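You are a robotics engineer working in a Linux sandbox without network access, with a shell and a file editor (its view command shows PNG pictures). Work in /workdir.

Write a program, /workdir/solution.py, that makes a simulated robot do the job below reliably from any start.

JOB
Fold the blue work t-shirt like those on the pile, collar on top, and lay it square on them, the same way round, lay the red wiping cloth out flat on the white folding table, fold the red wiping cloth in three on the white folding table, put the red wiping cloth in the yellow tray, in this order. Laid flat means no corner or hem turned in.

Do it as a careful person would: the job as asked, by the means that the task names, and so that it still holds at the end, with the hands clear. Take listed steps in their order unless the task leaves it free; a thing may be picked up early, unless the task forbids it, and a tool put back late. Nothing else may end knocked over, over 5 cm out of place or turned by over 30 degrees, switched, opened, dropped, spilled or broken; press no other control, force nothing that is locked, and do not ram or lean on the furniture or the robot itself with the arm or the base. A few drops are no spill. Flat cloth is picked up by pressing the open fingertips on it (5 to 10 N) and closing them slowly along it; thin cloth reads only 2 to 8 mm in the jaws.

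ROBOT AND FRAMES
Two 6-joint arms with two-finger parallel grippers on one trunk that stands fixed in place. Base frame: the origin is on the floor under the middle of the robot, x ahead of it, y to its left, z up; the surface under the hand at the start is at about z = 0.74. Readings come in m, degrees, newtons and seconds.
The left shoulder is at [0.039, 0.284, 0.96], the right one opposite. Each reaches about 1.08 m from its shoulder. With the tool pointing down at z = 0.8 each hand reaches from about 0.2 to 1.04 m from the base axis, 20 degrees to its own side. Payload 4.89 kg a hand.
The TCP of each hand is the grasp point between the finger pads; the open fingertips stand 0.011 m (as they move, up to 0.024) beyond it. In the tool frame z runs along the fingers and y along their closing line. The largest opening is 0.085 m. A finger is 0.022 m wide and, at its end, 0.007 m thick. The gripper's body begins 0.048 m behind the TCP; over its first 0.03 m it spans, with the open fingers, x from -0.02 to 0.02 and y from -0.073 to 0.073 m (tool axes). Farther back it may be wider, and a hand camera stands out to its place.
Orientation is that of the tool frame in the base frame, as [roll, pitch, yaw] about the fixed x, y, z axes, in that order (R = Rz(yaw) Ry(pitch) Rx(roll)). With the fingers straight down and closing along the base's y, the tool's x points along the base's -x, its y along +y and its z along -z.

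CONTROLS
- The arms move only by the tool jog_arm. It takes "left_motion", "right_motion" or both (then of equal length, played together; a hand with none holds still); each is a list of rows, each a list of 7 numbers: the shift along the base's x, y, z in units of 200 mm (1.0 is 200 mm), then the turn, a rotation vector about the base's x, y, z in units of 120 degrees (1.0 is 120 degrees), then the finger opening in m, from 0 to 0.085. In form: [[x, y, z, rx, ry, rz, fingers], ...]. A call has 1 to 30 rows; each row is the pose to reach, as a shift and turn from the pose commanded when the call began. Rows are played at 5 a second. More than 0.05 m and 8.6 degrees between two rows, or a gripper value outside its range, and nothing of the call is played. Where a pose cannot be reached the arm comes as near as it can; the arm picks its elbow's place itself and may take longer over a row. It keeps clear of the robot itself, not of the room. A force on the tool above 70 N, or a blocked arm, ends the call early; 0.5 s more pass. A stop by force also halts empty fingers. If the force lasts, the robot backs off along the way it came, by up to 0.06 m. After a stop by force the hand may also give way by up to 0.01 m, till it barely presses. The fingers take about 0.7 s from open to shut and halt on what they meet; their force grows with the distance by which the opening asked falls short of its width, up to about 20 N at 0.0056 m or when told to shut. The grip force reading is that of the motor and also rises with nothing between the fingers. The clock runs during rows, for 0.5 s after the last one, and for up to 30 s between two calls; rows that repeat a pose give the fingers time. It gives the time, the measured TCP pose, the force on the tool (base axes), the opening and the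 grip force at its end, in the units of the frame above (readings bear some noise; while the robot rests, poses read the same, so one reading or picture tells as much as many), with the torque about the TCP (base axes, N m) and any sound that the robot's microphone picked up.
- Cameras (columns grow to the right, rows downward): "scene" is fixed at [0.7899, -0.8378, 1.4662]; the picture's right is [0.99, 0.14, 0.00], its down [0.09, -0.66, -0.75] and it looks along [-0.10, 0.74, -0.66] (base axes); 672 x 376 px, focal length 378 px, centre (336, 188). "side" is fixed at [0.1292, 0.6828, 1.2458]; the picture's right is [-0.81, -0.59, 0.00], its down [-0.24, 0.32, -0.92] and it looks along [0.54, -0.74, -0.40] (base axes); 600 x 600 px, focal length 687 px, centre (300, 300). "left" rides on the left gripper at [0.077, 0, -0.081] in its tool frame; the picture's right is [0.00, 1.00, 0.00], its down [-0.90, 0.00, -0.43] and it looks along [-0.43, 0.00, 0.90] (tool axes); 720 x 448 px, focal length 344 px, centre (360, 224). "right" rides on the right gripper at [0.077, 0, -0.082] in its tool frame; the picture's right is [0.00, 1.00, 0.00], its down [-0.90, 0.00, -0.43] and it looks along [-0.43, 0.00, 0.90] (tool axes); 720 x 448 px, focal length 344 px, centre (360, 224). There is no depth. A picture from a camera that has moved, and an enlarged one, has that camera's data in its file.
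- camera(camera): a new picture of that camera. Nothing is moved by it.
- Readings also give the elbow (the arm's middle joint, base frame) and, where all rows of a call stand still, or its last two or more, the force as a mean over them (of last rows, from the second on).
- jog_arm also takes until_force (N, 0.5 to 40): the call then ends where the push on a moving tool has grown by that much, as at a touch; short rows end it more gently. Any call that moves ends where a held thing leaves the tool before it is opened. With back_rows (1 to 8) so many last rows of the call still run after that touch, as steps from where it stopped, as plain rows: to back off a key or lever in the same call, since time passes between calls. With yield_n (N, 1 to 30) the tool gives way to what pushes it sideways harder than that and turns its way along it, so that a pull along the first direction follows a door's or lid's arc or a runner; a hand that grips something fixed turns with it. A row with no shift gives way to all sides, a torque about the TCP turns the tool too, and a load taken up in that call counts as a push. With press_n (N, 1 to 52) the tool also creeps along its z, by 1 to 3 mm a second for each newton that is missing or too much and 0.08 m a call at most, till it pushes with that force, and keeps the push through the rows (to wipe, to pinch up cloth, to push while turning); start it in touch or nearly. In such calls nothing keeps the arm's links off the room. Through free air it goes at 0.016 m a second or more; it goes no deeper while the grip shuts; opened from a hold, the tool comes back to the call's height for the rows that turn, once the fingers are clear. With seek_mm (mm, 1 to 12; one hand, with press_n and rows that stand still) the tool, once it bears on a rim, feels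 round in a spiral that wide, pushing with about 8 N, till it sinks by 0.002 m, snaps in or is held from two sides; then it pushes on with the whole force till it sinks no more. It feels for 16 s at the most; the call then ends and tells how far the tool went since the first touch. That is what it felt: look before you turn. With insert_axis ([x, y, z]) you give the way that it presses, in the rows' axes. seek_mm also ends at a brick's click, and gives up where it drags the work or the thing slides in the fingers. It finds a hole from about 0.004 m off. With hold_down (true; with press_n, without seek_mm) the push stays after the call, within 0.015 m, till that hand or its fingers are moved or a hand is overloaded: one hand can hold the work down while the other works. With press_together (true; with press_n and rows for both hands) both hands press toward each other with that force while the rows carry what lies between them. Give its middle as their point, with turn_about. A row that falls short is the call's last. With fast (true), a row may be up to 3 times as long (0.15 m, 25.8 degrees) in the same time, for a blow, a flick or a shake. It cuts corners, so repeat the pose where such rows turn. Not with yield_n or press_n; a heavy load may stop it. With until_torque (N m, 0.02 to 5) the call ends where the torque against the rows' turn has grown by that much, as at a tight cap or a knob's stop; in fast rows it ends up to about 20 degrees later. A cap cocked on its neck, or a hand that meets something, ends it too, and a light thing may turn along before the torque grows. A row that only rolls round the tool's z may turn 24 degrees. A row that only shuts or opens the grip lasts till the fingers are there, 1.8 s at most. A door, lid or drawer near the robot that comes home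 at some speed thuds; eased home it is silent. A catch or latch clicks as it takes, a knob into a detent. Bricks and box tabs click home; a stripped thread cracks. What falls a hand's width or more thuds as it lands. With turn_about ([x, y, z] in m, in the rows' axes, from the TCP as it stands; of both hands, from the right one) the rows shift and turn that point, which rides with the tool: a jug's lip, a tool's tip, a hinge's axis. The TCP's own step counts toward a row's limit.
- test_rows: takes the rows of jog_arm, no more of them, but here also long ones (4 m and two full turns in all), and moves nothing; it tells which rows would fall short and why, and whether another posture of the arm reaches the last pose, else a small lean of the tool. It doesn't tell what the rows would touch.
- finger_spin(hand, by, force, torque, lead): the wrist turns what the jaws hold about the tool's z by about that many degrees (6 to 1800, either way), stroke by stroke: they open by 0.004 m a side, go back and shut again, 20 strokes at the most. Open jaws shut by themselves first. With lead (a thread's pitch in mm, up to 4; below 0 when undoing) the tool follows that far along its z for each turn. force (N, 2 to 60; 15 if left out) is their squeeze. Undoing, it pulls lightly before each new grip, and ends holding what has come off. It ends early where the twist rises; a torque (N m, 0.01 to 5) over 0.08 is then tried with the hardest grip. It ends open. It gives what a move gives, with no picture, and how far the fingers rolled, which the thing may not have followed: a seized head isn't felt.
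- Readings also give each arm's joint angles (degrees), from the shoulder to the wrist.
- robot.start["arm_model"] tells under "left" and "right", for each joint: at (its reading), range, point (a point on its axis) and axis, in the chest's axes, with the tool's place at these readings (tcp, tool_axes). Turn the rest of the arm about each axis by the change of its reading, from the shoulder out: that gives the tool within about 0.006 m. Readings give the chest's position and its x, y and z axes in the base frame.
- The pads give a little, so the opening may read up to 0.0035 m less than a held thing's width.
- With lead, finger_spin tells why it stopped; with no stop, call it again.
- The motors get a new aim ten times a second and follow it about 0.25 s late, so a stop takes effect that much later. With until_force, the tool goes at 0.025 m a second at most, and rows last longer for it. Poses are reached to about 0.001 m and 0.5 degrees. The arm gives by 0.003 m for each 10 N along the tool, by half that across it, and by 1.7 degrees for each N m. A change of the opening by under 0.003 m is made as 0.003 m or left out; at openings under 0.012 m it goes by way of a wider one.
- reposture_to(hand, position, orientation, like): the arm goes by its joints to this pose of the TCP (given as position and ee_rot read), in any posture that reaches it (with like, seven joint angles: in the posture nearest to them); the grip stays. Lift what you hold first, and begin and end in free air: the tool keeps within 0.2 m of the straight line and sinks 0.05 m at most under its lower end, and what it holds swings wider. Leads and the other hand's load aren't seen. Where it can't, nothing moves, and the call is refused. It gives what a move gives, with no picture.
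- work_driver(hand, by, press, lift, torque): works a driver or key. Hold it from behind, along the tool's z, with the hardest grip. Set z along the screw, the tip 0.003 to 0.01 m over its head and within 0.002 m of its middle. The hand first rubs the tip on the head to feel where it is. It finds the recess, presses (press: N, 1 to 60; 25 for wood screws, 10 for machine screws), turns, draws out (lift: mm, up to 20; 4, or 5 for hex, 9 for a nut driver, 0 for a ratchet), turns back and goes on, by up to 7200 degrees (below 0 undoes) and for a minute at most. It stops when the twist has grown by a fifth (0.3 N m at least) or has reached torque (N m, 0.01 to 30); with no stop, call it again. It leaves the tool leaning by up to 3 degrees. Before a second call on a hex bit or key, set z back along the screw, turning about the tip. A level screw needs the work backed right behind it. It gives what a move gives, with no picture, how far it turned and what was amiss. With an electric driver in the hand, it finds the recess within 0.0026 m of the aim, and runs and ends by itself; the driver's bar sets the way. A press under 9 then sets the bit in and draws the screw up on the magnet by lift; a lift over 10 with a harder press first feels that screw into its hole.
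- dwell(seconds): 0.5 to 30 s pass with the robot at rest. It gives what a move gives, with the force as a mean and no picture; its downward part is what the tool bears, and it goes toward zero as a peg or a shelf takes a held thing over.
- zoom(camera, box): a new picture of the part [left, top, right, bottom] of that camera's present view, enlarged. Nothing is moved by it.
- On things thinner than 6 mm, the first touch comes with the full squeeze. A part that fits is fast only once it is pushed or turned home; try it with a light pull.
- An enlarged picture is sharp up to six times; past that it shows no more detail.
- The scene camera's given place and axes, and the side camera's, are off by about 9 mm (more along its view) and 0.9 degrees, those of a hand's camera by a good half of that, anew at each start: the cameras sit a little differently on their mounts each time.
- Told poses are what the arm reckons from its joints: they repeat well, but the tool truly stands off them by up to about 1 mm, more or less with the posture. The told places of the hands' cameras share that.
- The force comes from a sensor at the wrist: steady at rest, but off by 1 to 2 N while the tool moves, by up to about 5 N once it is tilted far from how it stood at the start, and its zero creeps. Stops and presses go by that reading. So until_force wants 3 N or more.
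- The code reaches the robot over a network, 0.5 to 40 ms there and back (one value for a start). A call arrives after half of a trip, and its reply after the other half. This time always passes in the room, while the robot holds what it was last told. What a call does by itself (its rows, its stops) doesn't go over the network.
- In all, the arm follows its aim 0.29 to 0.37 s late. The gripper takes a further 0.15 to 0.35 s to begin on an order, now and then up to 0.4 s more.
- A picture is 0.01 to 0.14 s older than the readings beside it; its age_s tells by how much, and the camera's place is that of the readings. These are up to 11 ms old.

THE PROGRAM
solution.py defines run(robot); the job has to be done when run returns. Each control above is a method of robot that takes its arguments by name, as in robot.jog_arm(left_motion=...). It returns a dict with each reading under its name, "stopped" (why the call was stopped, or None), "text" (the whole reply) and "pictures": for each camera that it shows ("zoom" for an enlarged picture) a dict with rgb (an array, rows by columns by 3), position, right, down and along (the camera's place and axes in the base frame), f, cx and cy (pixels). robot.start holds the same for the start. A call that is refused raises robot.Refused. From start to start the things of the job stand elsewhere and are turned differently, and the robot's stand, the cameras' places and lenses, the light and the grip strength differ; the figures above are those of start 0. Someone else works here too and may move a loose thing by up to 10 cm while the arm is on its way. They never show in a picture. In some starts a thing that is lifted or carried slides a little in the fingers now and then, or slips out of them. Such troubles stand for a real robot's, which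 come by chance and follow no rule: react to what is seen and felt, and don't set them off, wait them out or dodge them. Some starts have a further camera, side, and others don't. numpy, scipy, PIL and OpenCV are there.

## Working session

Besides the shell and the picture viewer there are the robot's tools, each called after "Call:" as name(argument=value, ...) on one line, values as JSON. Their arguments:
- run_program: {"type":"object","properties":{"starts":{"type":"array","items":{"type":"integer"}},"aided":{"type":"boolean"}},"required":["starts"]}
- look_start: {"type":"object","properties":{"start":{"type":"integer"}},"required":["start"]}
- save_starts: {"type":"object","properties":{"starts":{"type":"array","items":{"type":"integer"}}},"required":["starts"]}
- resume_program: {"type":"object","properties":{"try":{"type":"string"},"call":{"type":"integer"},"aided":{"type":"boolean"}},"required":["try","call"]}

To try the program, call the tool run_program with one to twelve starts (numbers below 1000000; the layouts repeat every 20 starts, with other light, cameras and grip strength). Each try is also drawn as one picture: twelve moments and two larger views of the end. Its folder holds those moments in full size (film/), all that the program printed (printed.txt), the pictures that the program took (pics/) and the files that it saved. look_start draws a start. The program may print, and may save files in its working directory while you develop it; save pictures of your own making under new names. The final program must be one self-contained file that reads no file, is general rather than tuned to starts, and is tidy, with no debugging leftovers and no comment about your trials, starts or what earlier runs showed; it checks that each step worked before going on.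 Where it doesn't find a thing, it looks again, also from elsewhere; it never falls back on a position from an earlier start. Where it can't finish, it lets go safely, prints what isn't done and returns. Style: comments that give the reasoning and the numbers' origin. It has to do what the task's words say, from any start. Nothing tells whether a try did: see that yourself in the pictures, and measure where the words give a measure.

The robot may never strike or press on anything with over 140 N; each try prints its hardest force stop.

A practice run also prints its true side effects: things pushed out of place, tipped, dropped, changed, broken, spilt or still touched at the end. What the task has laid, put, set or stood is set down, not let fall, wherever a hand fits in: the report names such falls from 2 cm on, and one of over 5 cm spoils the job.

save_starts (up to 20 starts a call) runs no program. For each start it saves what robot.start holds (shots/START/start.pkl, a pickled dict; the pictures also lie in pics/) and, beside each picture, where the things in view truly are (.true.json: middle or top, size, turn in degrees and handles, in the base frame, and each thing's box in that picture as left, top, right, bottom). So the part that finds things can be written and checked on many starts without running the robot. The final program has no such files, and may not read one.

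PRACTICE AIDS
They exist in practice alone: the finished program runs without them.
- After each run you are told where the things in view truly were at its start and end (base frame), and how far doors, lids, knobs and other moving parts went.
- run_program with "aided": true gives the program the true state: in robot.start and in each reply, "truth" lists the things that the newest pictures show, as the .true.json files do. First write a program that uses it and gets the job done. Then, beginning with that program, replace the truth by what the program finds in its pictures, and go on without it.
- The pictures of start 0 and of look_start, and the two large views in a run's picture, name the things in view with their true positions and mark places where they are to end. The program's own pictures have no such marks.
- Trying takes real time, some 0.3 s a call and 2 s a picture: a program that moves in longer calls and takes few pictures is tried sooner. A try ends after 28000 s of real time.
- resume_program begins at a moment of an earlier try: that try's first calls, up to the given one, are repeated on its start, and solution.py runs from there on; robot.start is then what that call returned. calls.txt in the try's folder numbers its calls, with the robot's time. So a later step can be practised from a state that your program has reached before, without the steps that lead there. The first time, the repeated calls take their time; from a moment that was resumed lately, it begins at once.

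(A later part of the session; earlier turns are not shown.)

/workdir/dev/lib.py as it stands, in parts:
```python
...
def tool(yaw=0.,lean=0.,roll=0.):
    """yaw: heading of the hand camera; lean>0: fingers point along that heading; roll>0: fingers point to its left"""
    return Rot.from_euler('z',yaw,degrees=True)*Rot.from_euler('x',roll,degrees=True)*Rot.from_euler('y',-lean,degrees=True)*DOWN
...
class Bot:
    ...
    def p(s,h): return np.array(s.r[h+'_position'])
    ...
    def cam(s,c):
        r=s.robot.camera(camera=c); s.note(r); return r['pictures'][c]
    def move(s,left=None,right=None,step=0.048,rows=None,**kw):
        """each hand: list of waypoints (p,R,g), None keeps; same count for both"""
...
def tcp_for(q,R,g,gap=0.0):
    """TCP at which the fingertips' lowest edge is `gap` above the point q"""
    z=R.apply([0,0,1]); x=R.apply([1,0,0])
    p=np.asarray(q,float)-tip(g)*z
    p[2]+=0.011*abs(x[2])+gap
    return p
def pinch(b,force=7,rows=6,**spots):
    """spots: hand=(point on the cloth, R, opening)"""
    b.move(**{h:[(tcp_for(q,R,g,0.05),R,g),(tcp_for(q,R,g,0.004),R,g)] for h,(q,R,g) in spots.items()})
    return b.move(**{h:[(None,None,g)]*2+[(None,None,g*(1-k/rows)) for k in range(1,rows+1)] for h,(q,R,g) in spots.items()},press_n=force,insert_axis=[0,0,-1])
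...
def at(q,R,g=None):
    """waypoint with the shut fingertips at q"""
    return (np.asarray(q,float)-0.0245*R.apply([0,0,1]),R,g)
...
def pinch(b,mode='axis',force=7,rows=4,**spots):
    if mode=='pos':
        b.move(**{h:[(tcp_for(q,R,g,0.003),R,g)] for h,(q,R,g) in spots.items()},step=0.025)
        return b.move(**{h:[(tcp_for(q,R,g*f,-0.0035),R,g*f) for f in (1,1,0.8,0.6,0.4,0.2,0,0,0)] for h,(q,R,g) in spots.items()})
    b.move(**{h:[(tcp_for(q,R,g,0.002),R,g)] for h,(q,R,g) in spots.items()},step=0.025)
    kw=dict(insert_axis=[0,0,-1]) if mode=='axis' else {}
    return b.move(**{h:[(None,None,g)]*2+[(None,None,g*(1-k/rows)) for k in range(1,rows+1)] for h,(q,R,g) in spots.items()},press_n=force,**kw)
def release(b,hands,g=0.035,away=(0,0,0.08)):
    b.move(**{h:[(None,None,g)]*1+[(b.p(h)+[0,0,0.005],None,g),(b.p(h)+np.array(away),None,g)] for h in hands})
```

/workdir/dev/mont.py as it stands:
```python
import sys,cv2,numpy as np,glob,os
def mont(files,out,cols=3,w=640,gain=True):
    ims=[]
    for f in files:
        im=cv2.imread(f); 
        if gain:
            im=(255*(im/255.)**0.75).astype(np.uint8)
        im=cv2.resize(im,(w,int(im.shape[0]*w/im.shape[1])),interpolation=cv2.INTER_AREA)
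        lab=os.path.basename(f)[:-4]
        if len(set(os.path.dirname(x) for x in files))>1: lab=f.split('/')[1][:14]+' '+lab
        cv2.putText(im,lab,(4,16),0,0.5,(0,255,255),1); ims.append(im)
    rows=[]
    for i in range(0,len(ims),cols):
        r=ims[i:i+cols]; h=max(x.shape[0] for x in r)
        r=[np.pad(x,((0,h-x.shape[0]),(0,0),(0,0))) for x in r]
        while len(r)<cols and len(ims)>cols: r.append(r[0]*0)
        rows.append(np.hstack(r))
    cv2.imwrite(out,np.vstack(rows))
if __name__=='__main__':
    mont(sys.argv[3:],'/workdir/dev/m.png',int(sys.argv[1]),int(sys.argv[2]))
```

Call:
run_program(starts=[0,14,19,3,8,11], aided=true)

```text
start 0: the program ran to its end; ended at 77 s after 34 calls; force stops 0; side effects: none; picture: runs/005_start0/film.png
truly, at the start (base frame, m): blue work t-shirt middle [0.668, 0.21, 0.742], its own corners (two of the hem, then the upper outer ends) [[0.301, 0.459, 0.742], [0.301, -0.039, 0.742], [0.85, -0.152, 0.741], [0.85, 0.572, 0.741]], the middle of its top edge [0.982, 0.21, 0.742], 100% lying open; red wiping cloth middle [0.533, -0.16, 0.756], its own corners [[0.472, -0.106, 0.741], [0.426, -0.196, 0.741], [0.664, -0.199, 0.741], [0.529, -0.052, 0.741]], 34% lying open; white folding table top [0.655, 0.212, 0.74], turned 90.0 degrees; wiper tray top [0.839, -0.328, 0.744], turned -83.0 degrees; green plug middle [0.411, -0.528, 0.747], turned 90.0 degrees; yellow tray middle [0.839, -0.328, 0.755], turned -83.0 degrees; green lead middle [0.521, -0.56, 0.743]; green plug middle [0.411, -0.592, 0.747], turned 90.0 degrees
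truly, at the end (base frame, m): blue work t-shirt middle [0.733, 0.19, 0.775], its own corners (two of the hem, then the upper outer ends) [[0.734, 0.321, 0.742], [0.729, 0.106, 0.743], [0.746, 0.191, 0.742], [0.735, 0.221, 0.741]], the middle of its top edge [0.836, 0.22, 0.742], 17% lying open; red wiping cloth middle [0.533, -0.16, 0.756], its own corners [[0.472, -0.106, 0.741], [0.426, -0.196, 0.741], [0.664, -0.199, 0.741], [0.529, -0.052, 0.741]], 34% lying open; white folding table top [0.655, 0.212, 0.74], turned 90.0 degrees; wiper tray top [0.839, -0.328, 0.744], turned -83.0 degrees; green plug middle [0.411, -0.528, 0.747], turned 90.0 degrees; green lead middle [0.521, -0.56, 0.743]; green plug middle [0.411, -0.592, 0.747], turned 90.0 degrees
{'name': 'blue work t-shirt', 'centre': [0.679, 0.201, 0.747], 'corners': [[0.312, 0.343, 0.747], [0.323, 0.064, 0.742], [0.965, 0.05, 0.751], [0.961, 0.353, 0.752]], 'top_z': 0.769, 'own_corners': [[0.308, 0.29, 0.742], [0.328, 0.133, 0.742], [0.857, 0.235, 0.741], [0.865, 0.17, 0.749]], 'lies_open': 0.57, 'neck': [0.983, 0.207, 0.742]}

start 14: the program ran to its end; ended at 73 s after 34 calls; force stops 0; side effects: none; picture: runs/005_start14/film.png
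truly, at the start (base frame, m): blue work t-shirt middle [0.718, 0.16, 0.742], its own corners (two of the hem, then the upper outer ends) [[0.351, 0.409, 0.742], [0.351, -0.089, 0.742], [0.901, -0.202, 0.741], [0.9, 0.522, 0.741]], the middle of its top edge [1.031, 0.16, 0.742], 100% lying open; red wiping cloth middle [0.583, -0.209, 0.756], its own corners [[0.522, -0.156, 0.741], [0.476, -0.246, 0.741], [0.714, -0.249, 0.741], [0.579, -0.102, 0.741]], 34% lying open; white folding table top [0.705, 0.163, 0.74], turned 90.0 degrees; wiper tray top [0.883, -0.418, 0.744], turned 87.0 degrees; yellow tray middle [0.883, -0.418, 0.755], turned 87.0 degrees; green lead middle [0.571, -0.61, 0.743]; green plug middle [0.461, -0.578, 0.747], turned 90.0 degrees; folded blue t-shirt middle [0.555, 0.613, 0.769], turned -89.0 degrees
truly, at the end (base frame, m): blue work t-shirt middle [0.569, 0.153, 0.751], its own corners (two of the hem, then the upper outer ends) [[0.697, 0.249, 0.744], [0.681, 0.047, 0.745], [0.675, 0.124, 0.743], [0.649, 0.171, 0.75]], the middle of its top edge [0.769, 0.169, 0.742], 35% lying open; red wiping cloth middle [0.583, -0.209, 0.756], its own corners [[0.522, -0.156, 0.741], [0.476, -0.246, 0.741], [0.714, -0.249, 0.741], [0.579, -0.102, 0.741]], 34% lying open; white folding table top [0.705, 0.163, 0.74], turned 90.0 degrees; wiper tray top [0.883, -0.418, 0.744], turned 87.0 degrees; green plug middle [0.461, -0.578, 0.747], turned 90.0 degrees; green lead middle [0.571, -0.61, 0.743]; green plug middle [0.461, -0.642, 0.747], turned 90.0 degrees
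{'name': 'blue work t-shirt', 'centre': [0.728, 0.154, 0.747], 'corners': [[0.362, 0.3, 0.742], [0.373, 0.009, 0.748], [1.012, 0.006, 0.761], [1.005, 0.312, 0.747]], 'top_z': 0.767, 'own_corners': [[0.362, 0.259, 0.742], [0.375, 0.089, 0.742], [0.91, 0.157, 0.741], [0.919, 0.136, 0.747]], 'lies_open': 0.57, 'neck': [1.033, 0.157, 0.742]}

start 19: the program ran to its end; ended at 77 s after 34 calls; force stops 0; side effects: none; picture: runs/005_start19/film.png
truly, at the start (base frame, m): blue work t-shirt middle [0.568, 0.11, 0.742], its own corners (two of the hem, then the upper outer ends) [[0.201, 0.359, 0.742], [0.201, -0.139, 0.742], [0.75, -0.252, 0.741], [0.75, 0.472, 0.741]], the middle of its top edge [0.882, 0.11, 0.742], 100% lying open; red wiping cloth middle [0.432, -0.26, 0.757], its own corners [[0.372, -0.205, 0.741], [0.326, -0.296, 0.741], [0.564, -0.307, 0.773], [0.428, -0.15, 0.741]], 33% lying open; white folding table top [0.555, 0.112, 0.74], turned 90.0 degrees; wiper tray top [0.705, -0.395, 0.744], turned -90.0 degrees; yellow tray middle [0.705, -0.395, 0.755], turned -90.0 degrees
truly, at the end (base frame, m): blue work t-shirt middle [0.506, 0.104, 0.753], its own corners (two of the hem, then the upper outer ends) [[0.623, 0.228, 0.744], [0.608, -0.002, 0.744], [0.593, 0.091, 0.744], [0.6, 0.136, 0.746]], the middle of its top edge [0.711, 0.104, 0.742], 34% lying open; red wiping cloth middle [0.432, -0.26, 0.757], its own corners [[0.372, -0.205, 0.741], [0.326, -0.296, 0.741], [0.564, -0.307, 0.773], [0.428, -0.15, 0.741]], 33% lying open; white folding table top [0.555, 0.112, 0.74], turned 90.0 degrees; wiper tray top [0.705, -0.395, 0.744], turned -90.0 degrees; yellow tray middle [0.705, -0.395, 0.755], turned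 -90.0 degrees; green plug middle [0.311, -0.628, 0.747], turned 90.0 degrees
{'name': 'blue work t-shirt', 'centre': [0.577, 0.103, 0.747], 'corners': [[0.214, 0.244, 0.754], [0.221, -0.036, 0.755], [0.861, -0.054, 0.746], [0.854, 0.256, 0.741]], 'top_z': 0.767, 'own_corners': [[0.212, 0.187, 0.742], [0.224, 0.047, 0.741], [0.763, 0.116, 0.741], [0.766, 0.07, 0.754]], 'lies_open': 0.56, 'neck': [0.881, 0.101, 0.742]}

start 3: the program ran to its end; ended at 77 s after 34 calls; force stops 0; side effects: none; picture: runs/005_start3/film.png
truly, at the start (base frame, m): blue work t-shirt middle [0.668, 0.26, 0.742], its own corners (two of the hem, then the upper outer ends) [[0.301, 0.509, 0.742], [0.301, 0.011, 0.742], [0.85, -0.102, 0.741], [0.85, 0.622, 0.741]], the middle of its top edge [0.982, 0.26, 0.742], 100% lying open; red wiping cloth middle [0.532, -0.11, 0.757], its own corners [[0.472, -0.055, 0.741], [0.426, -0.146, 0.741], [0.664, -0.157, 0.773], [0.528, 0.0, 0.741]], 33% lying open; white folding table top [0.655, 0.262, 0.74], turned 90.0 degrees; wiper tray top [0.805, -0.245, 0.744], turned -90.0 degrees; yellow tray middle [0.805, -0.245, 0.755], turned -90.0 degrees; green lead middle [0.521, -0.51, 0.743]
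truly, at the end (base frame, m): blue work t-shirt middle [0.738, 0.26, 0.775], its own corners (two of the hem, then the upper outer ends) [[0.685, 0.376, 0.741], [0.649, 0.167, 0.741], [0.697, 0.247, 0.746], [0.707, 0.308, 0.741]], the middle of its top edge [0.872, 0.28, 0.742], 21% lying open; red wiping cloth middle [0.532, -0.11, 0.757], its own corners [[0.472, -0.055, 0.741], [0.426, -0.146, 0.741], [0.664, -0.157, 0.773], [0.528, 0.0, 0.741]], 33% lying open; white folding table top [0.655, 0.262, 0.74], turned 90.0 degrees; wiper tray top [0.805, -0.245, 0.744], turned -90.0 degrees; green plug middle [0.411, -0.478, 0.747], turned 90.0 degrees; green lead middle [0.521, -0.51, 0.743]; green plug middle [0.411, -0.542, 0.747], turned 90.0 degrees; yellow tray middle [0.805, -0.245, 0.755], turned -90.0 degrees; yellow plug middle [0.411, -0.638, 0.747], turned 90.0 degrees
{'name': 'blue work t-shirt', 'centre': [0.68, 0.252, 0.747], 'corners': [[0.319, 0.405, 0.76], [0.321, 0.123, 0.742], [0.964, 0.093, 0.75], [0.967, 0.4, 0.749]], 'top_z': 0.774, 'own_corners': [[0.312, 0.345, 0.742], [0.334, 0.165, 0.742], [0.868, 0.282, 0.741], [0.868, 0.216, 0.749]], 'lies_open': 0.57, 'neck': [0.986, 0.253, 0.742]}

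start 8: the program ran to its end; ended at 70 s after 34 calls; force stops 0; side effects: none; picture: runs/005_start8/film.png
truly, at the start (base frame, m): blue work t-shirt middle [0.618, 0.06, 0.742], its own corners (two of the hem, then the upper outer ends) [[0.251, 0.309, 0.742], [0.251, -0.189, 0.742], [0.801, -0.302, 0.741], [0.8, 0.422, 0.741]], the middle of its top edge [0.931, 0.06, 0.742], 100% lying open; red wiping cloth middle [0.482, -0.31, 0.757], its own corners [[0.422, -0.255, 0.741], [0.376, -0.346, 0.741], [0.614, -0.357, 0.773], [0.478, -0.2, 0.741]], 33% lying open; white folding table top [0.605, 0.063, 0.74], turned 90.0 degrees; wiper tray top [0.755, -0.445, 0.744], turned -90.0 degrees; yellow tray middle [0.755, -0.445, 0.755], turned -90.0 degrees
truly, at the end (base frame, m): blue work t-shirt middle [0.556, 0.053, 0.753], its own corners (two of the hem, then the upper outer ends) [[0.677, 0.183, 0.745], [0.66, -0.032, 0.745], [0.651, 0.013, 0.743], [0.624, 0.12, 0.746]], the middle of its top edge [0.758, 0.063, 0.742], 34% lying open; red wiping cloth middle [0.482, -0.31, 0.757], its own corners [[0.422, -0.255, 0.741], [0.376, -0.346, 0.741], [0.614, -0.357, 0.773], [0.478, -0.2, 0.741]], 33% lying open; white folding table top [0.605, 0.063, 0.74], turned 90.0 degrees; wiper tray top [0.755, -0.445, 0.744], turned -90.0 degrees; yellow tray middle [0.755, -0.445, 0.755], turned -90.0 degrees
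{'name': 'blue work t-shirt', 'centre': [0.627, 0.053, 0.746], 'corners': [[0.261, 0.2, 0.753], [0.271, -0.08, 0.742], [0.91, -0.104, 0.75], [0.899, 0.216, 0.741]], 'top_z': 0.768, 'own_corners': [[0.259, 0.141, 0.741], [0.277, -0.014, 0.742], [0.815, 0.093, 0.741], [0.817, 0.024, 0.745]], 'lies_open': 0.58, 'neck': [0.933, 0.052, 0.742]}

start 11: the program ran to its end; ended at 76 s after 34 calls; force stops 0; side effects: none; picture: runs/005_start11/film.png
truly, at the start (base frame, m): blue work t-shirt middle [0.568, 0.16, 0.742], its own corners (two of the hem, then the upper outer ends) [[0.201, 0.409, 0.742], [0.201, -0.089, 0.742], [0.75, -0.202, 0.741], [0.75, 0.522, 0.741]], the middle of its top edge [0.882, 0.16, 0.742], 100% lying open; red wiping cloth middle [0.433, -0.21, 0.756], its own corners [[0.372, -0.156, 0.741], [0.326, -0.246, 0.741], [0.564, -0.249, 0.741], [0.429, -0.102, 0.741]], 34% lying open; white folding table top [0.555, 0.162, 0.74], turned 90.0 degrees; wiper tray top [0.735, -0.417, 0.744], turned -94.0 degrees; yellow tray middle [0.735, -0.417, 0.755], turned -94.0 degrees
truly, at the end (base frame, m): blue work t-shirt middle [0.512, 0.153, 0.752], its own corners (two of the hem, then the upper outer ends) [[0.634, 0.245, 0.742], [0.63, 0.047, 0.745], [0.615, 0.14, 0.744], [0.577, 0.166, 0.745]], the middle of its top edge [0.709, 0.17, 0.742], 34% lying open; red wiping cloth middle [0.433, -0.21, 0.756], its own corners [[0.372, -0.156, 0.741], [0.326, -0.246, 0.741], [0.564, -0.249, 0.741], [0.429, -0.102, 0.741]], 34% lying open; white folding table top [0.555, 0.162, 0.74], turned 90.0 degrees; wiper tray top [0.735, -0.417, 0.744], turned -94.0 degrees; green plug middle [0.311, -0.578, 0.747], turned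 90.0 degrees; yellow tray middle [0.735, -0.417, 0.755], turned -94.0 degrees; green lead middle [0.421, -0.61, 0.743]
{'name': 'blue work t-shirt', 'centre': [0.578, 0.153, 0.746], 'corners': [[0.217, 0.303, 0.754], [0.222, 0.014, 0.754], [0.866, 0.0, 0.746], [0.861, 0.297, 0.758]], 'top_z': 0.77, 'own_corners': [[0.213, 0.261, 0.742], [0.226, 0.091, 0.742], [0.754, 0.186, 0.741], [0.769, 0.116, 0.745]], 'lies_open': 0.56, 'neck': [0.885, 0.155, 0.742]}
```

```bash
cd /workdir; ls runs; cut -c1-330 runs/005_start0/log.txt; for s in 14 19 3 8 11; do echo $s; grep -v "\[\]$" runs/005_start$s/log.txt | grep -v "\['left joints[^,]*, [^,]*\]\"\?\]$" | cut -c1-400 | head -0; done
```

```text
002_start0
003_start0
003_start14
003_start19
004_start0
005_start0
005_start11
005_start14
005_start19
005_start3
005_start8
  2.5 real    2 rows  8 l [0.7711, 0.1144, 1.0426] err 0.001 F [1.3, -1.9, -0.7] gap 0.0500 r [0.3414, -0.0162, 0.8162] err 0.000 F [1.4, -2.0, -0.8] gap 0.0496  []
  4.9 real    2 rows  8 l [0.9103, 0.0636, 0.7963] err 0.001 F [1.1, -2.1, -0.4] gap 0.0500 r [0.341, 0.064, 0.7864] err 0.000 F [0.2, -1.7, -1.2] gap 0.0496  []
  5.9 real    4 rows  2 l [0.9111, 0.0636, 0.7688] err 0.001 F [1.8, -1.6, 0.0] gap 0.0500 r [0.3409, 0.0643, 0.7681] err 0.000 F [-0.2, -1.7, -0.5] gap 0.0496  []
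 14.4 real  124 rows  6 l [0.9113, 0.0644, 0.7686] err 0.001 F [0.6, -0.6, 6.9] gap 0.0044 r [0.3418, 0.064, 0.7685] err 0.001 F [1.7, -3.5, 7.4] gap 0.0048 {'press_n': 7, 'insert_axis': [0, 0, -1]} []
 17.6 real   63 rows 12 l [0.9078, 0.2849, 0.9908] err 0.005 F [2.0, -1.5, -2.1] gap 0.0041 r [0.3443, 0.1895, 0.9105] err 0.002 F [2.9, -0.9, -0.9] gap 0.0041  []
 20.8 real   44 rows  8 l [0.9136, 0.0889, 0.788] err 0.001 F [1.5, -1.4, -0.3] gap 0.0041 r [0.3395, 0.0751, 0.786] err 0.001 F [2.3, -0.8, -0.6] gap 0.0041  []
 24.6 real   25 rows  8 l [0.8143, 0.119, 0.9882] err 0.001 F [2.0, -2.1, -0.9] gap 0.0352 r [0.3404, -0.0752, 0.8561] err 0.001 F [0.7, -1.0, -0.3] gap 0.0348  []
 27.5 real    3 rows  7 l [0.6006, 0.2394, 1.1997] err 0.001 F [-0.2, 0.7, -0.6] gap 0.0851 r [0.4196, -0.1499, 0.9497] err 0.001 F [-0.5, 0.5, -0.7] gap 0.0851  []
 31.1 real    4 rows 10 l [0.7713, 0.3902, 1.0439] err 0.001 F [1.8, -2.3, -0.6] gap 0.0500 r [0.3406, 0.2601, 0.8166] err 0.001 F [0.7, -1.9, -0.5] gap 0.0507  []
 34.5 real    3 rows  9 l [0.9107, 0.3419, 0.7965] err 0.001 F [1.9, -2.4, -0.7] gap 0.0500 r [0.3416, 0.3418, 0.7867] err 0.001 F [0.6, -1.2, -0.5] gap 0.0507  []
 35.5 real    5 rows  2 l [0.9107, 0.3409, 0.7679] err 0.000 F [1.4, -2.2, -0.2] gap 0.0500 r [0.3413, 0.3405, 0.7677] err 0.001 F [0.6, -1.6, -0.7] gap 0.0507  []
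 40.4 real   61 rows  6 l [0.9107, 0.3409, 0.769] err 0.001 F [1.2, -2.5, 6.5] gap 0.0041 r [0.3416, 0.3412, 0.7688] err 0.001 F [1.6, -0.7, 7.7] gap 0.0037 {'press_n': 7, 'insert_axis': [0, 0, -1]} []
 43.6 real   56 rows 12 l [0.9079, 0.1415, 0.9923] err 0.004 F [1.7, -0.5, -2.0] gap 0.0041 r [0.3439, 0.1857, 0.9091] err 0.004 F [2.3, 0.0, -0.5] gap 0.0037  []
 46.3 real   37 rows  9 l [0.9122, 0.3295, 0.7868] err 0.001 F [1.7, -1.5, -0.5] gap 0.0041 r [0.3398, 0.3215, 0.7889] err 0.000 F [1.6, -2.0, -0.2] gap 0.0037  []
 50.0 real   24 rows  8 l [0.8132, 0.3596, 0.9866] err 0.001 F [2.1, -1.2, -1.0] gap 0.0348 r [0.34, 0.1723, 0.8584] err 0.001 F [0.7, -1.1, -1.0] gap 0.0355  []
 52.5 real    3 rows  8 l [0.6001, 0.2404, 1.2006] err 0.001 F [-0.5, 0.3, -0.4] gap 0.0851 r [0.419, -0.1503, 0.9494] err 0.001 F [0.0, -0.6, -0.1] gap 0.0851  []
 55.8 real    5 rows 12 l [0.6212, 0.3114, 0.8046] err 0.001 F [0.2, -0.7, 0.6] gap 0.0599 r [0.6211, 0.1019, 0.8055] err 0.000 F [0.0, -0.1, 0.1] gap 0.0603  []
 57.7 real   15 rows  2 l [0.6214, 0.3122, 0.7669] err 0.001 F [-0.2, -0.2, 1.1] gap 0.0599 r [0.6211, 0.1019, 0.7669] err 0.000 F [0.2, -0.2, 0.8] gap 0.0603  []
 66.6 real  154 rows  6 l [0.6213, 0.3117, 0.7689] err 0.002 F [0.0, -0.6, 7.4] gap 0.0078 r [0.6218, 0.1028, 0.7691] err 0.002 F [-1.3, -1.0, 7.7] gap 0.0078 {'press_n': 7, 'insert_axis': [0, 0, -1]} []
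 70.0 real   47 rows 11 l [0.7473, 0.3142, 1.056] err 0.080 F [0.6, -0.6, -0.8] gap 0.0070 r [0.7436, 0.0993, 1.047] err 0.090 F [0.1, -0.3, -1.1] gap 0.0078  []
 71.1 real    9 rows 12 l [0.7398, 0.314, 1.0795] err 0.425 F [0.5, 0.4, -1.1] gap 0.0070 r [0.7405, 0.0987, 1.0573] err 0.410 F [-0.6, 0.3, -1.3] gap 0.0078  []
 73.2 real   19 rows  4 l [0.7305, 0.3137, 1.1227] err 0.038 F [0.3, -0.5, -0.1] gap 0.0352 r [0.7366, 0.097, 1.0703] err 0.069 F [0.1, -0.1, -0.2] gap 0.0355  []
 76.5 real   10 rows 12 l [0.5792, 0.2371, 1.0994] err 0.001 F [0.1, 0.9, 0.3] gap 0.0847 r [0.4191, -0.2495, 0.9496] err 0.001 F [0.6, -0.1, -0.3] gap 0.0851  []
14
19
3
8
11
```

```bash
cd /workdir; for s in 14 19 8; do echo $s; grep "rows  [69].*gap 0.00" runs/005_start$s/log.txt | cut -c1-200|head -5; done; ls runs/005_start14/pics/*.png | xargs -n1 basename | tr '\n' ' '; python3 dev/mont.py 4 500 $(for s in 14 19 8 11; do ls runs/005_start$s/pics/*left.png | sed -n 3,4p;  ls runs/005_start$s/pics/*side.png | tail -3 | head -2; done)
```

```text
14
 10.9 real   76 rows  9 l [0.959, 0.0141, 0.768] err 0.002 F [0.7, 0.4, 3.4] gap 0.0048 r [0.3937, 0.0141, 0.7671] err 0.001 F [1.3, 0.1, 3.5] gap 0.0032  []
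 34.7 real   41 rows  9 l [0.9584, 0.2906, 0.7683] err 0.002 F [0.5, 0.1, 3.2] gap 0.0036 r [0.3943, 0.2907, 0.7683] err 0.002 F [-0.3, -0.2, 4.6] gap 0.0032  []
 42.3 real   48 rows  9 l [0.9613, 0.2788, 0.7864] err 0.001 F [0.3, -0.2, -0.2] gap 0.0036 r [0.3926, 0.2704, 0.7883] err 0.000 F [0.3, 0.0, 0.6] gap 0.0032  []
 60.6 real  114 rows  9 l [0.6716, 0.2619, 0.7699] err 0.002 F [0.2, 0.0, 5.7] gap 0.0085 r [0.6714, 0.0518, 0.7703] err 0.002 F [0.8, 0.0, 2.3] gap 0.0072  []
19
 14.5 real  130 rows  6 l [0.8131, -0.0359, 0.7686] err 0.003 F [-1.1, 0.7, 6.7] gap 0.0048 r [0.2397, -0.0362, 0.7675] err 0.001 F [3.2, 2.0, 6.4] gap 0.0036 {'press_n': 7} []
 41.8 real  108 rows  6 l [0.8123, 0.2413, 0.7688] err 0.002 F [-0.7, 0.7, 7.6] gap 0.0060 r [0.24, 0.2418, 0.7682] err 0.001 F [2.5, 1.9, 6.9] gap 0.0048 {'press_n': 7} []
 49.2 real   38 rows  9 l [0.8146, 0.2288, 0.7875] err 0.002 F [0.7, 0.3, 2.5] gap 0.0048 r [0.2381, 0.2211, 0.788] err 0.001 F [1.6, 1.9, 0.1] gap 0.0029  []
 65.8 real   79 rows  6 l [0.5194, 0.2057, 0.7692] err 0.002 F [1.0, -1.5, 7.1] gap 0.0068 r [0.5196, -0.0037, 0.7681] err 0.001 F [-0.1, 1.7, 6.6] gap 0.0081 {'press_n': 7} []
8
 10.3 real   69 rows  9 l [0.8587, -0.0864, 0.768] err 0.002 F [-1.5, -0.3, 4.0] gap 0.0036 r [0.2936, -0.0853, 0.7668] err 0.001 F [-0.3, -1.0, 3.5] gap 0.0032  []
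 34.4 real   81 rows  9 l [0.8592, 0.1912, 0.7682] err 0.002 F [-1.1, -1.3, 4.1] gap 0.0044 r [0.2939, 0.1918, 0.7684] err 0.002 F [0.2, -1.7, 4.7] gap 0.0084  []
 39.9 real   48 rows  9 l [0.8618, 0.18, 0.7862] err 0.001 F [-0.6, -0.7, 0.6] gap 0.0044 r [0.2915, 0.1721, 0.7888] err 0.001 F [0.2, -1.3, -0.4] gap 0.0036  []
 58.5 real  149 rows  9 l [0.572, 0.1568, 0.7704] err 0.003 F [0.7, -1.1, 4.6] gap 0.0076 r [0.5704, -0.0526, 0.7697] err 0.002 F [0.2, -0.9, 3.8] gap 0.0076  []
000_left.png 000_right.png 000_scene.png 000_side.png 008_side.png 011_scene.png 015_left.png 023_side.png 026_scene.png 029_left.png 036_side.png 037_scene.png 039_side.png 043_left.png 044_side.png 
```

View /workdir/dev/m.png

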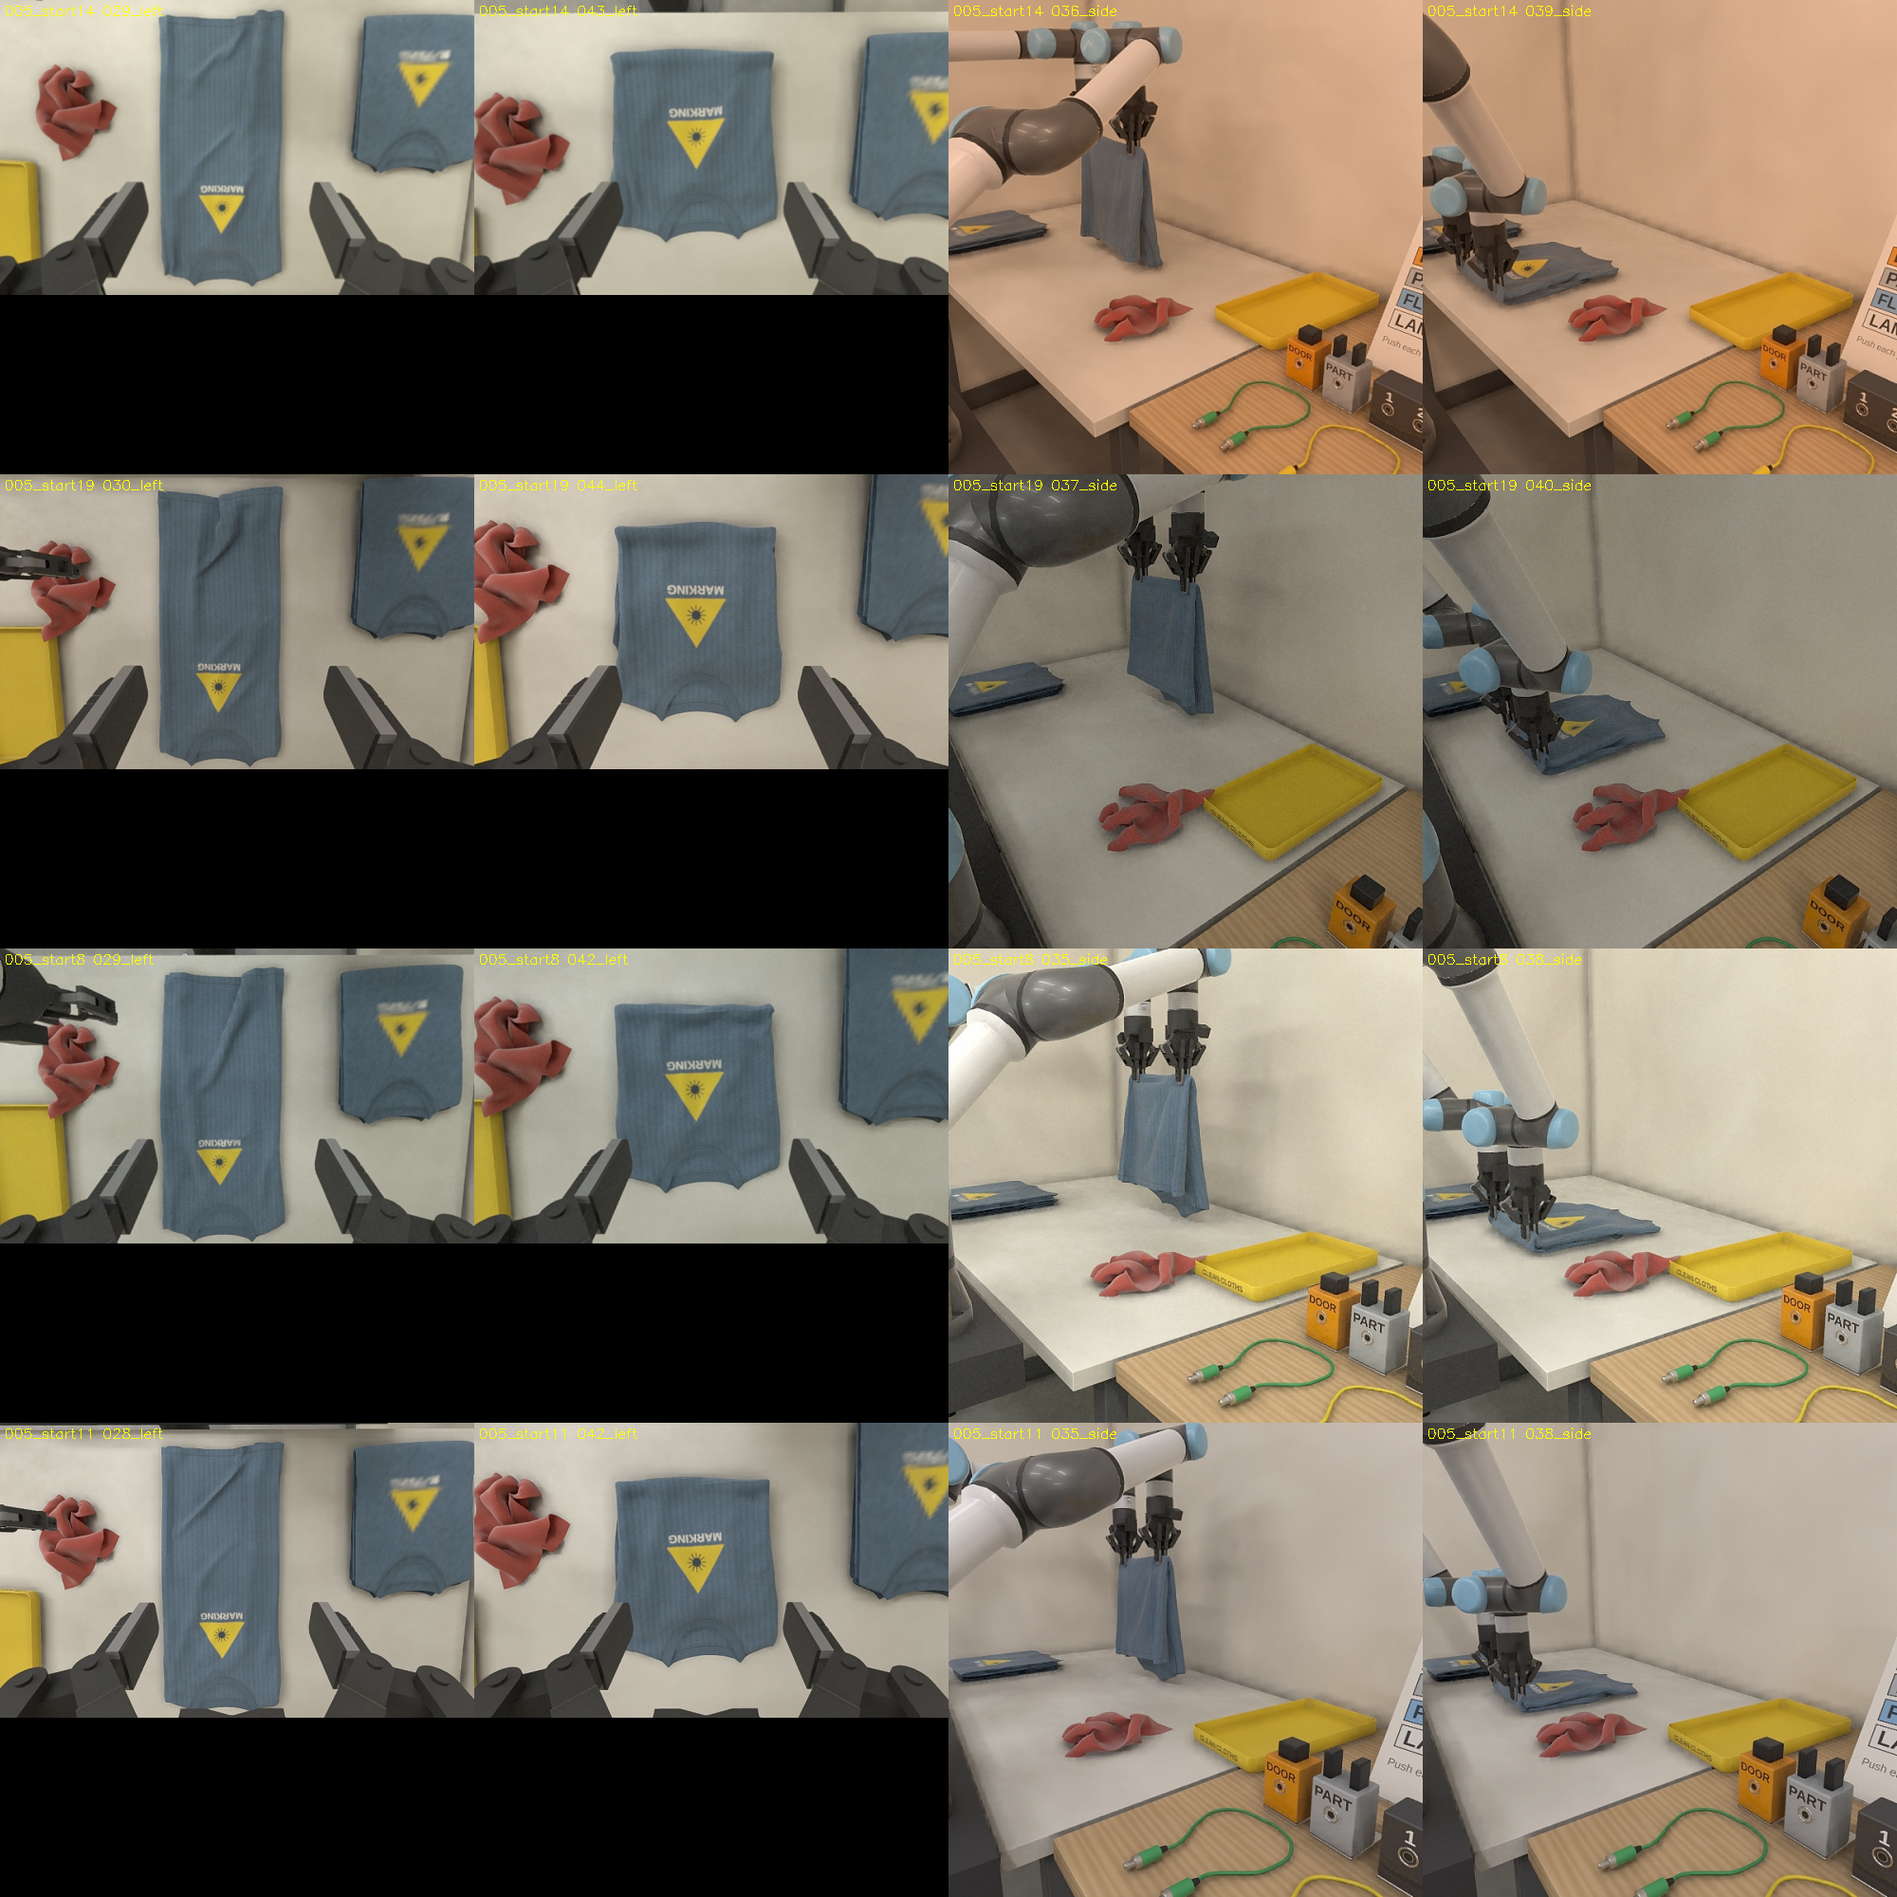

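```bash
cd /workdir; cp solution.py dev/exp_fold1.py; tail -3 runs/005_start8/calls.txt; python3 dev/ortho.py 0.2 0.9 -0.2 0.7 0.76 0.001 runs/005_start8/pics/042_left.png; cat > solution.py <<'EOF'
import sys; sys.path.insert(0,'/workdir/dev')
from lib import *
def run(robot):
    b=Bot(robot); V=np.array
    b.cam('left'); t=b.truth['blue work t-shirt']; print(t, b.truth.get('folded blue t-shirt'))
    c=sorted(t['corners'])[:2]; xe=(c[0][0]+c[1][0])/2; ye=(c[0][1]+c[1][1])/2
    q=V([xe+0.02,ye,0.748]); R=tool(-90)
    b.move(left=(tcp_for(q,R,0.06,0.05),R,0.06),right=(V([0.35,-0.4,1.0]),tool()))
    pinch(b,'pos',left=(q,R,0.06))
    b.cam('left')
    L=b.p('left')
    b.move(left=(L+[0.05,0,0.12],),step=0.04); b.cam('side'); b.cam('scene')
    b.move(left=(L+[0.25,0,0.42],),step=0.04); b.cam('side'); b.cam('scene')
    px,py=0.605-0.16,0.063+0.445
    b.move(left=(V([px+0.19,py,0.78+0.0245+0.40]),),step=0.04); b.cam('side'); b.cam('scene')
    R2=tool(-90,0,-25)
    print(R2.apply([0,0,1]))
    R2=Rot.from_euler('y',25,degrees=True)*R
    b.move(left=[at([px+0.17,py,0.78+0.34],R),at([px-0.165,py,0.80],R2)],step=0.03); b.cam('side'); b.cam('scene')
    release(b,['left'],g=0.04,away=(0.0,0,0.08))
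    b.move(left=(V([px+0.05,py,1.15]),tool(0,-20),0.085)); b.cam('left'); b.cam('side')
    print(b.truth['blue work t-shirt'], b.truth.get('folded blue t-shirt'))
EOF
```

```text
32 69.9 s jog_arm
33 69.9 s camera
34 69.9 s camera
```

Call:
resume_program(try="005_start8", call=34, aided=true)

```text
start 8: the program ran to its end; ended at 95 s after 21 calls; force stops 0; side effects: none; picture: runs/006_start8/film.png
truly, at the start (base frame, m): blue work t-shirt middle [0.618, 0.06, 0.742], its own corners (two of the hem, then the upper outer ends) [[0.251, 0.309, 0.742], [0.251, -0.189, 0.742], [0.801, -0.302, 0.741], [0.8, 0.422, 0.741]], the middle of its top edge [0.931, 0.06, 0.742], 100% lying open; red wiping cloth middle [0.482, -0.31, 0.757], its own corners [[0.422, -0.255, 0.741], [0.376, -0.346, 0.741], [0.614, -0.357, 0.773], [0.478, -0.2, 0.741]], 33% lying open; white folding table top [0.605, 0.063, 0.74], turned 90.0 degrees; wiper tray top [0.755, -0.445, 0.744], turned -90.0 degrees; yellow tray middle [0.755, -0.445, 0.755], turned -90.0 degrees
truly, at the end (base frame, m): blue work t-shirt middle [0.466, 0.507, 0.799], its own corners (two of the hem, then the upper outer ends) [[0.556, 0.54, 0.781], [0.529, 0.479, 0.78], [0.606, 0.433, 0.782], [0.609, 0.591, 0.759]], the middle of its top edge [0.596, 0.486, 0.791], 23% lying open; red wiping cloth middle [0.482, -0.31, 0.757], its own corners [[0.422, -0.255, 0.741], [0.376, -0.346, 0.741], [0.614, -0.357, 0.773], [0.478, -0.2, 0.741]], 33% lying open; white folding table top [0.605, 0.063, 0.74], turned 90.0 degrees; wiper tray top [0.755, -0.445, 0.744], turned -90.0 degrees; green plug middle [0.361, -0.678, 0.747], turned 90.0 degrees; folded blue t-shirt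 middle [0.445, 0.474, 0.769], turned -86.0 degrees; folded blue t-shirt middle [0.45, 0.481, 0.75], turned -89.0 degrees; green lead middle [0.471, -0.71, 0.743]; green plug middle [0.361, -0.742, 0.747], turned 90.0 degrees
{'name': 'blue work t-shirt', 'centre': [0.556, 0.053, 0.753], 'corners': [[0.407, 0.196, 0.764], [0.404, -0.097, 0.772], [0.743, -0.108, 0.751], [0.719, 0.226, 0.741]], 'top_z': 0.789, 'own_corners': [[0.677, 0.183, 0.745], [0.66, -0.032, 0.745], [0.651, 0.013, 0.743], [0.624, 0.12, 0.746]], 'lies_open': 0.34, 'neck': [0.758, 0.063, 0.742]} None
[-4.22618262e-01 -8.32667268e-17 -9.06307787e-01]
{'name': 'blue work t-shirt', 'centre': [0.466, 0.507, 0.799], 'corners': [[0.283, 0.567, 0.794], [0.337, 0.405, 0.803], [0.634, 0.417, 0.786], [0.615, 0.646, 0.762]], 'top_z': 0.843, 'own_corners': [[0.556, 0.54, 0.781], [0.529, 0.479, 0.78], [0.606, 0.433, 0.782], [0.609, 0.591, 0.759]], 'lies_open': 0.23, 'neck': [0.596, 0.486, 0.791]} {'name': 'folded blue t-shirt', 'centre': [0.45, 0.481, 0.75], 'size': [0.286, 0.372, 0.02], 'yaw': -89.0, 'tilt': 0, 'foot_top_z': [0.74, 0.76]}
```

```bash
cd /workdir; ls runs | tail -2; d=$(ls -d runs/* | tail -1); cut -c1-330 $d/log.txt; python3 dev/mont.py 4 480 $(ls $d/pics/*.png | grep -v /000_)
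```

```text
005_start8
006_start8
 73.0 real    3 rows 12 l [0.426, 0.0499, 0.8164] err 0.001 F [0.3, 0.8, -0.2] gap 0.0600 r [0.3498, -0.4, 1.0] err 0.000 F [0.0, -0.3, -0.2] gap 0.0852  []
 74.0 real    4 rows  2 l [0.4255, 0.0492, 0.7688] err 0.001 F [0.4, 0.2, 0.1] gap 0.0600  []
 78.5 real   37 rows  9 l [0.4256, 0.0496, 0.7697] err 0.001 F [-0.1, 0.8, 0.8] gap 0.0036  []
 80.0 real   12 rows  4 l [0.4756, 0.05, 0.8894] err 0.001 F [0.0, -0.1, -1.9] gap 0.0036  []
 82.6 real   18 rows 10 l [0.6758, 0.0494, 1.1895] err 0.000 F [-0.7, 0.4, -2.2] gap 0.0036  []
 85.7 real   16 rows 12 l [0.6346, 0.5081, 1.2044] err 0.000 F [0.2, -0.1, -1.4] gap 0.0036  []
 90.2 real   38 rows 19 l [0.2908, 0.5077, 0.8228] err 0.001 F [3.5, 1.1, -0.7] gap 0.0036  []
 92.3 real   13 rows  4 l [0.2901, 0.5078, 0.9025] err 0.001 F [1.9, 0.9, -1.0] gap 0.0404  []
 95.2 real    2 rows 11 l [0.4957, 0.5079, 1.1503] err 0.001 F [1.4, 0.8, -1.5] gap 0.0852  []
```

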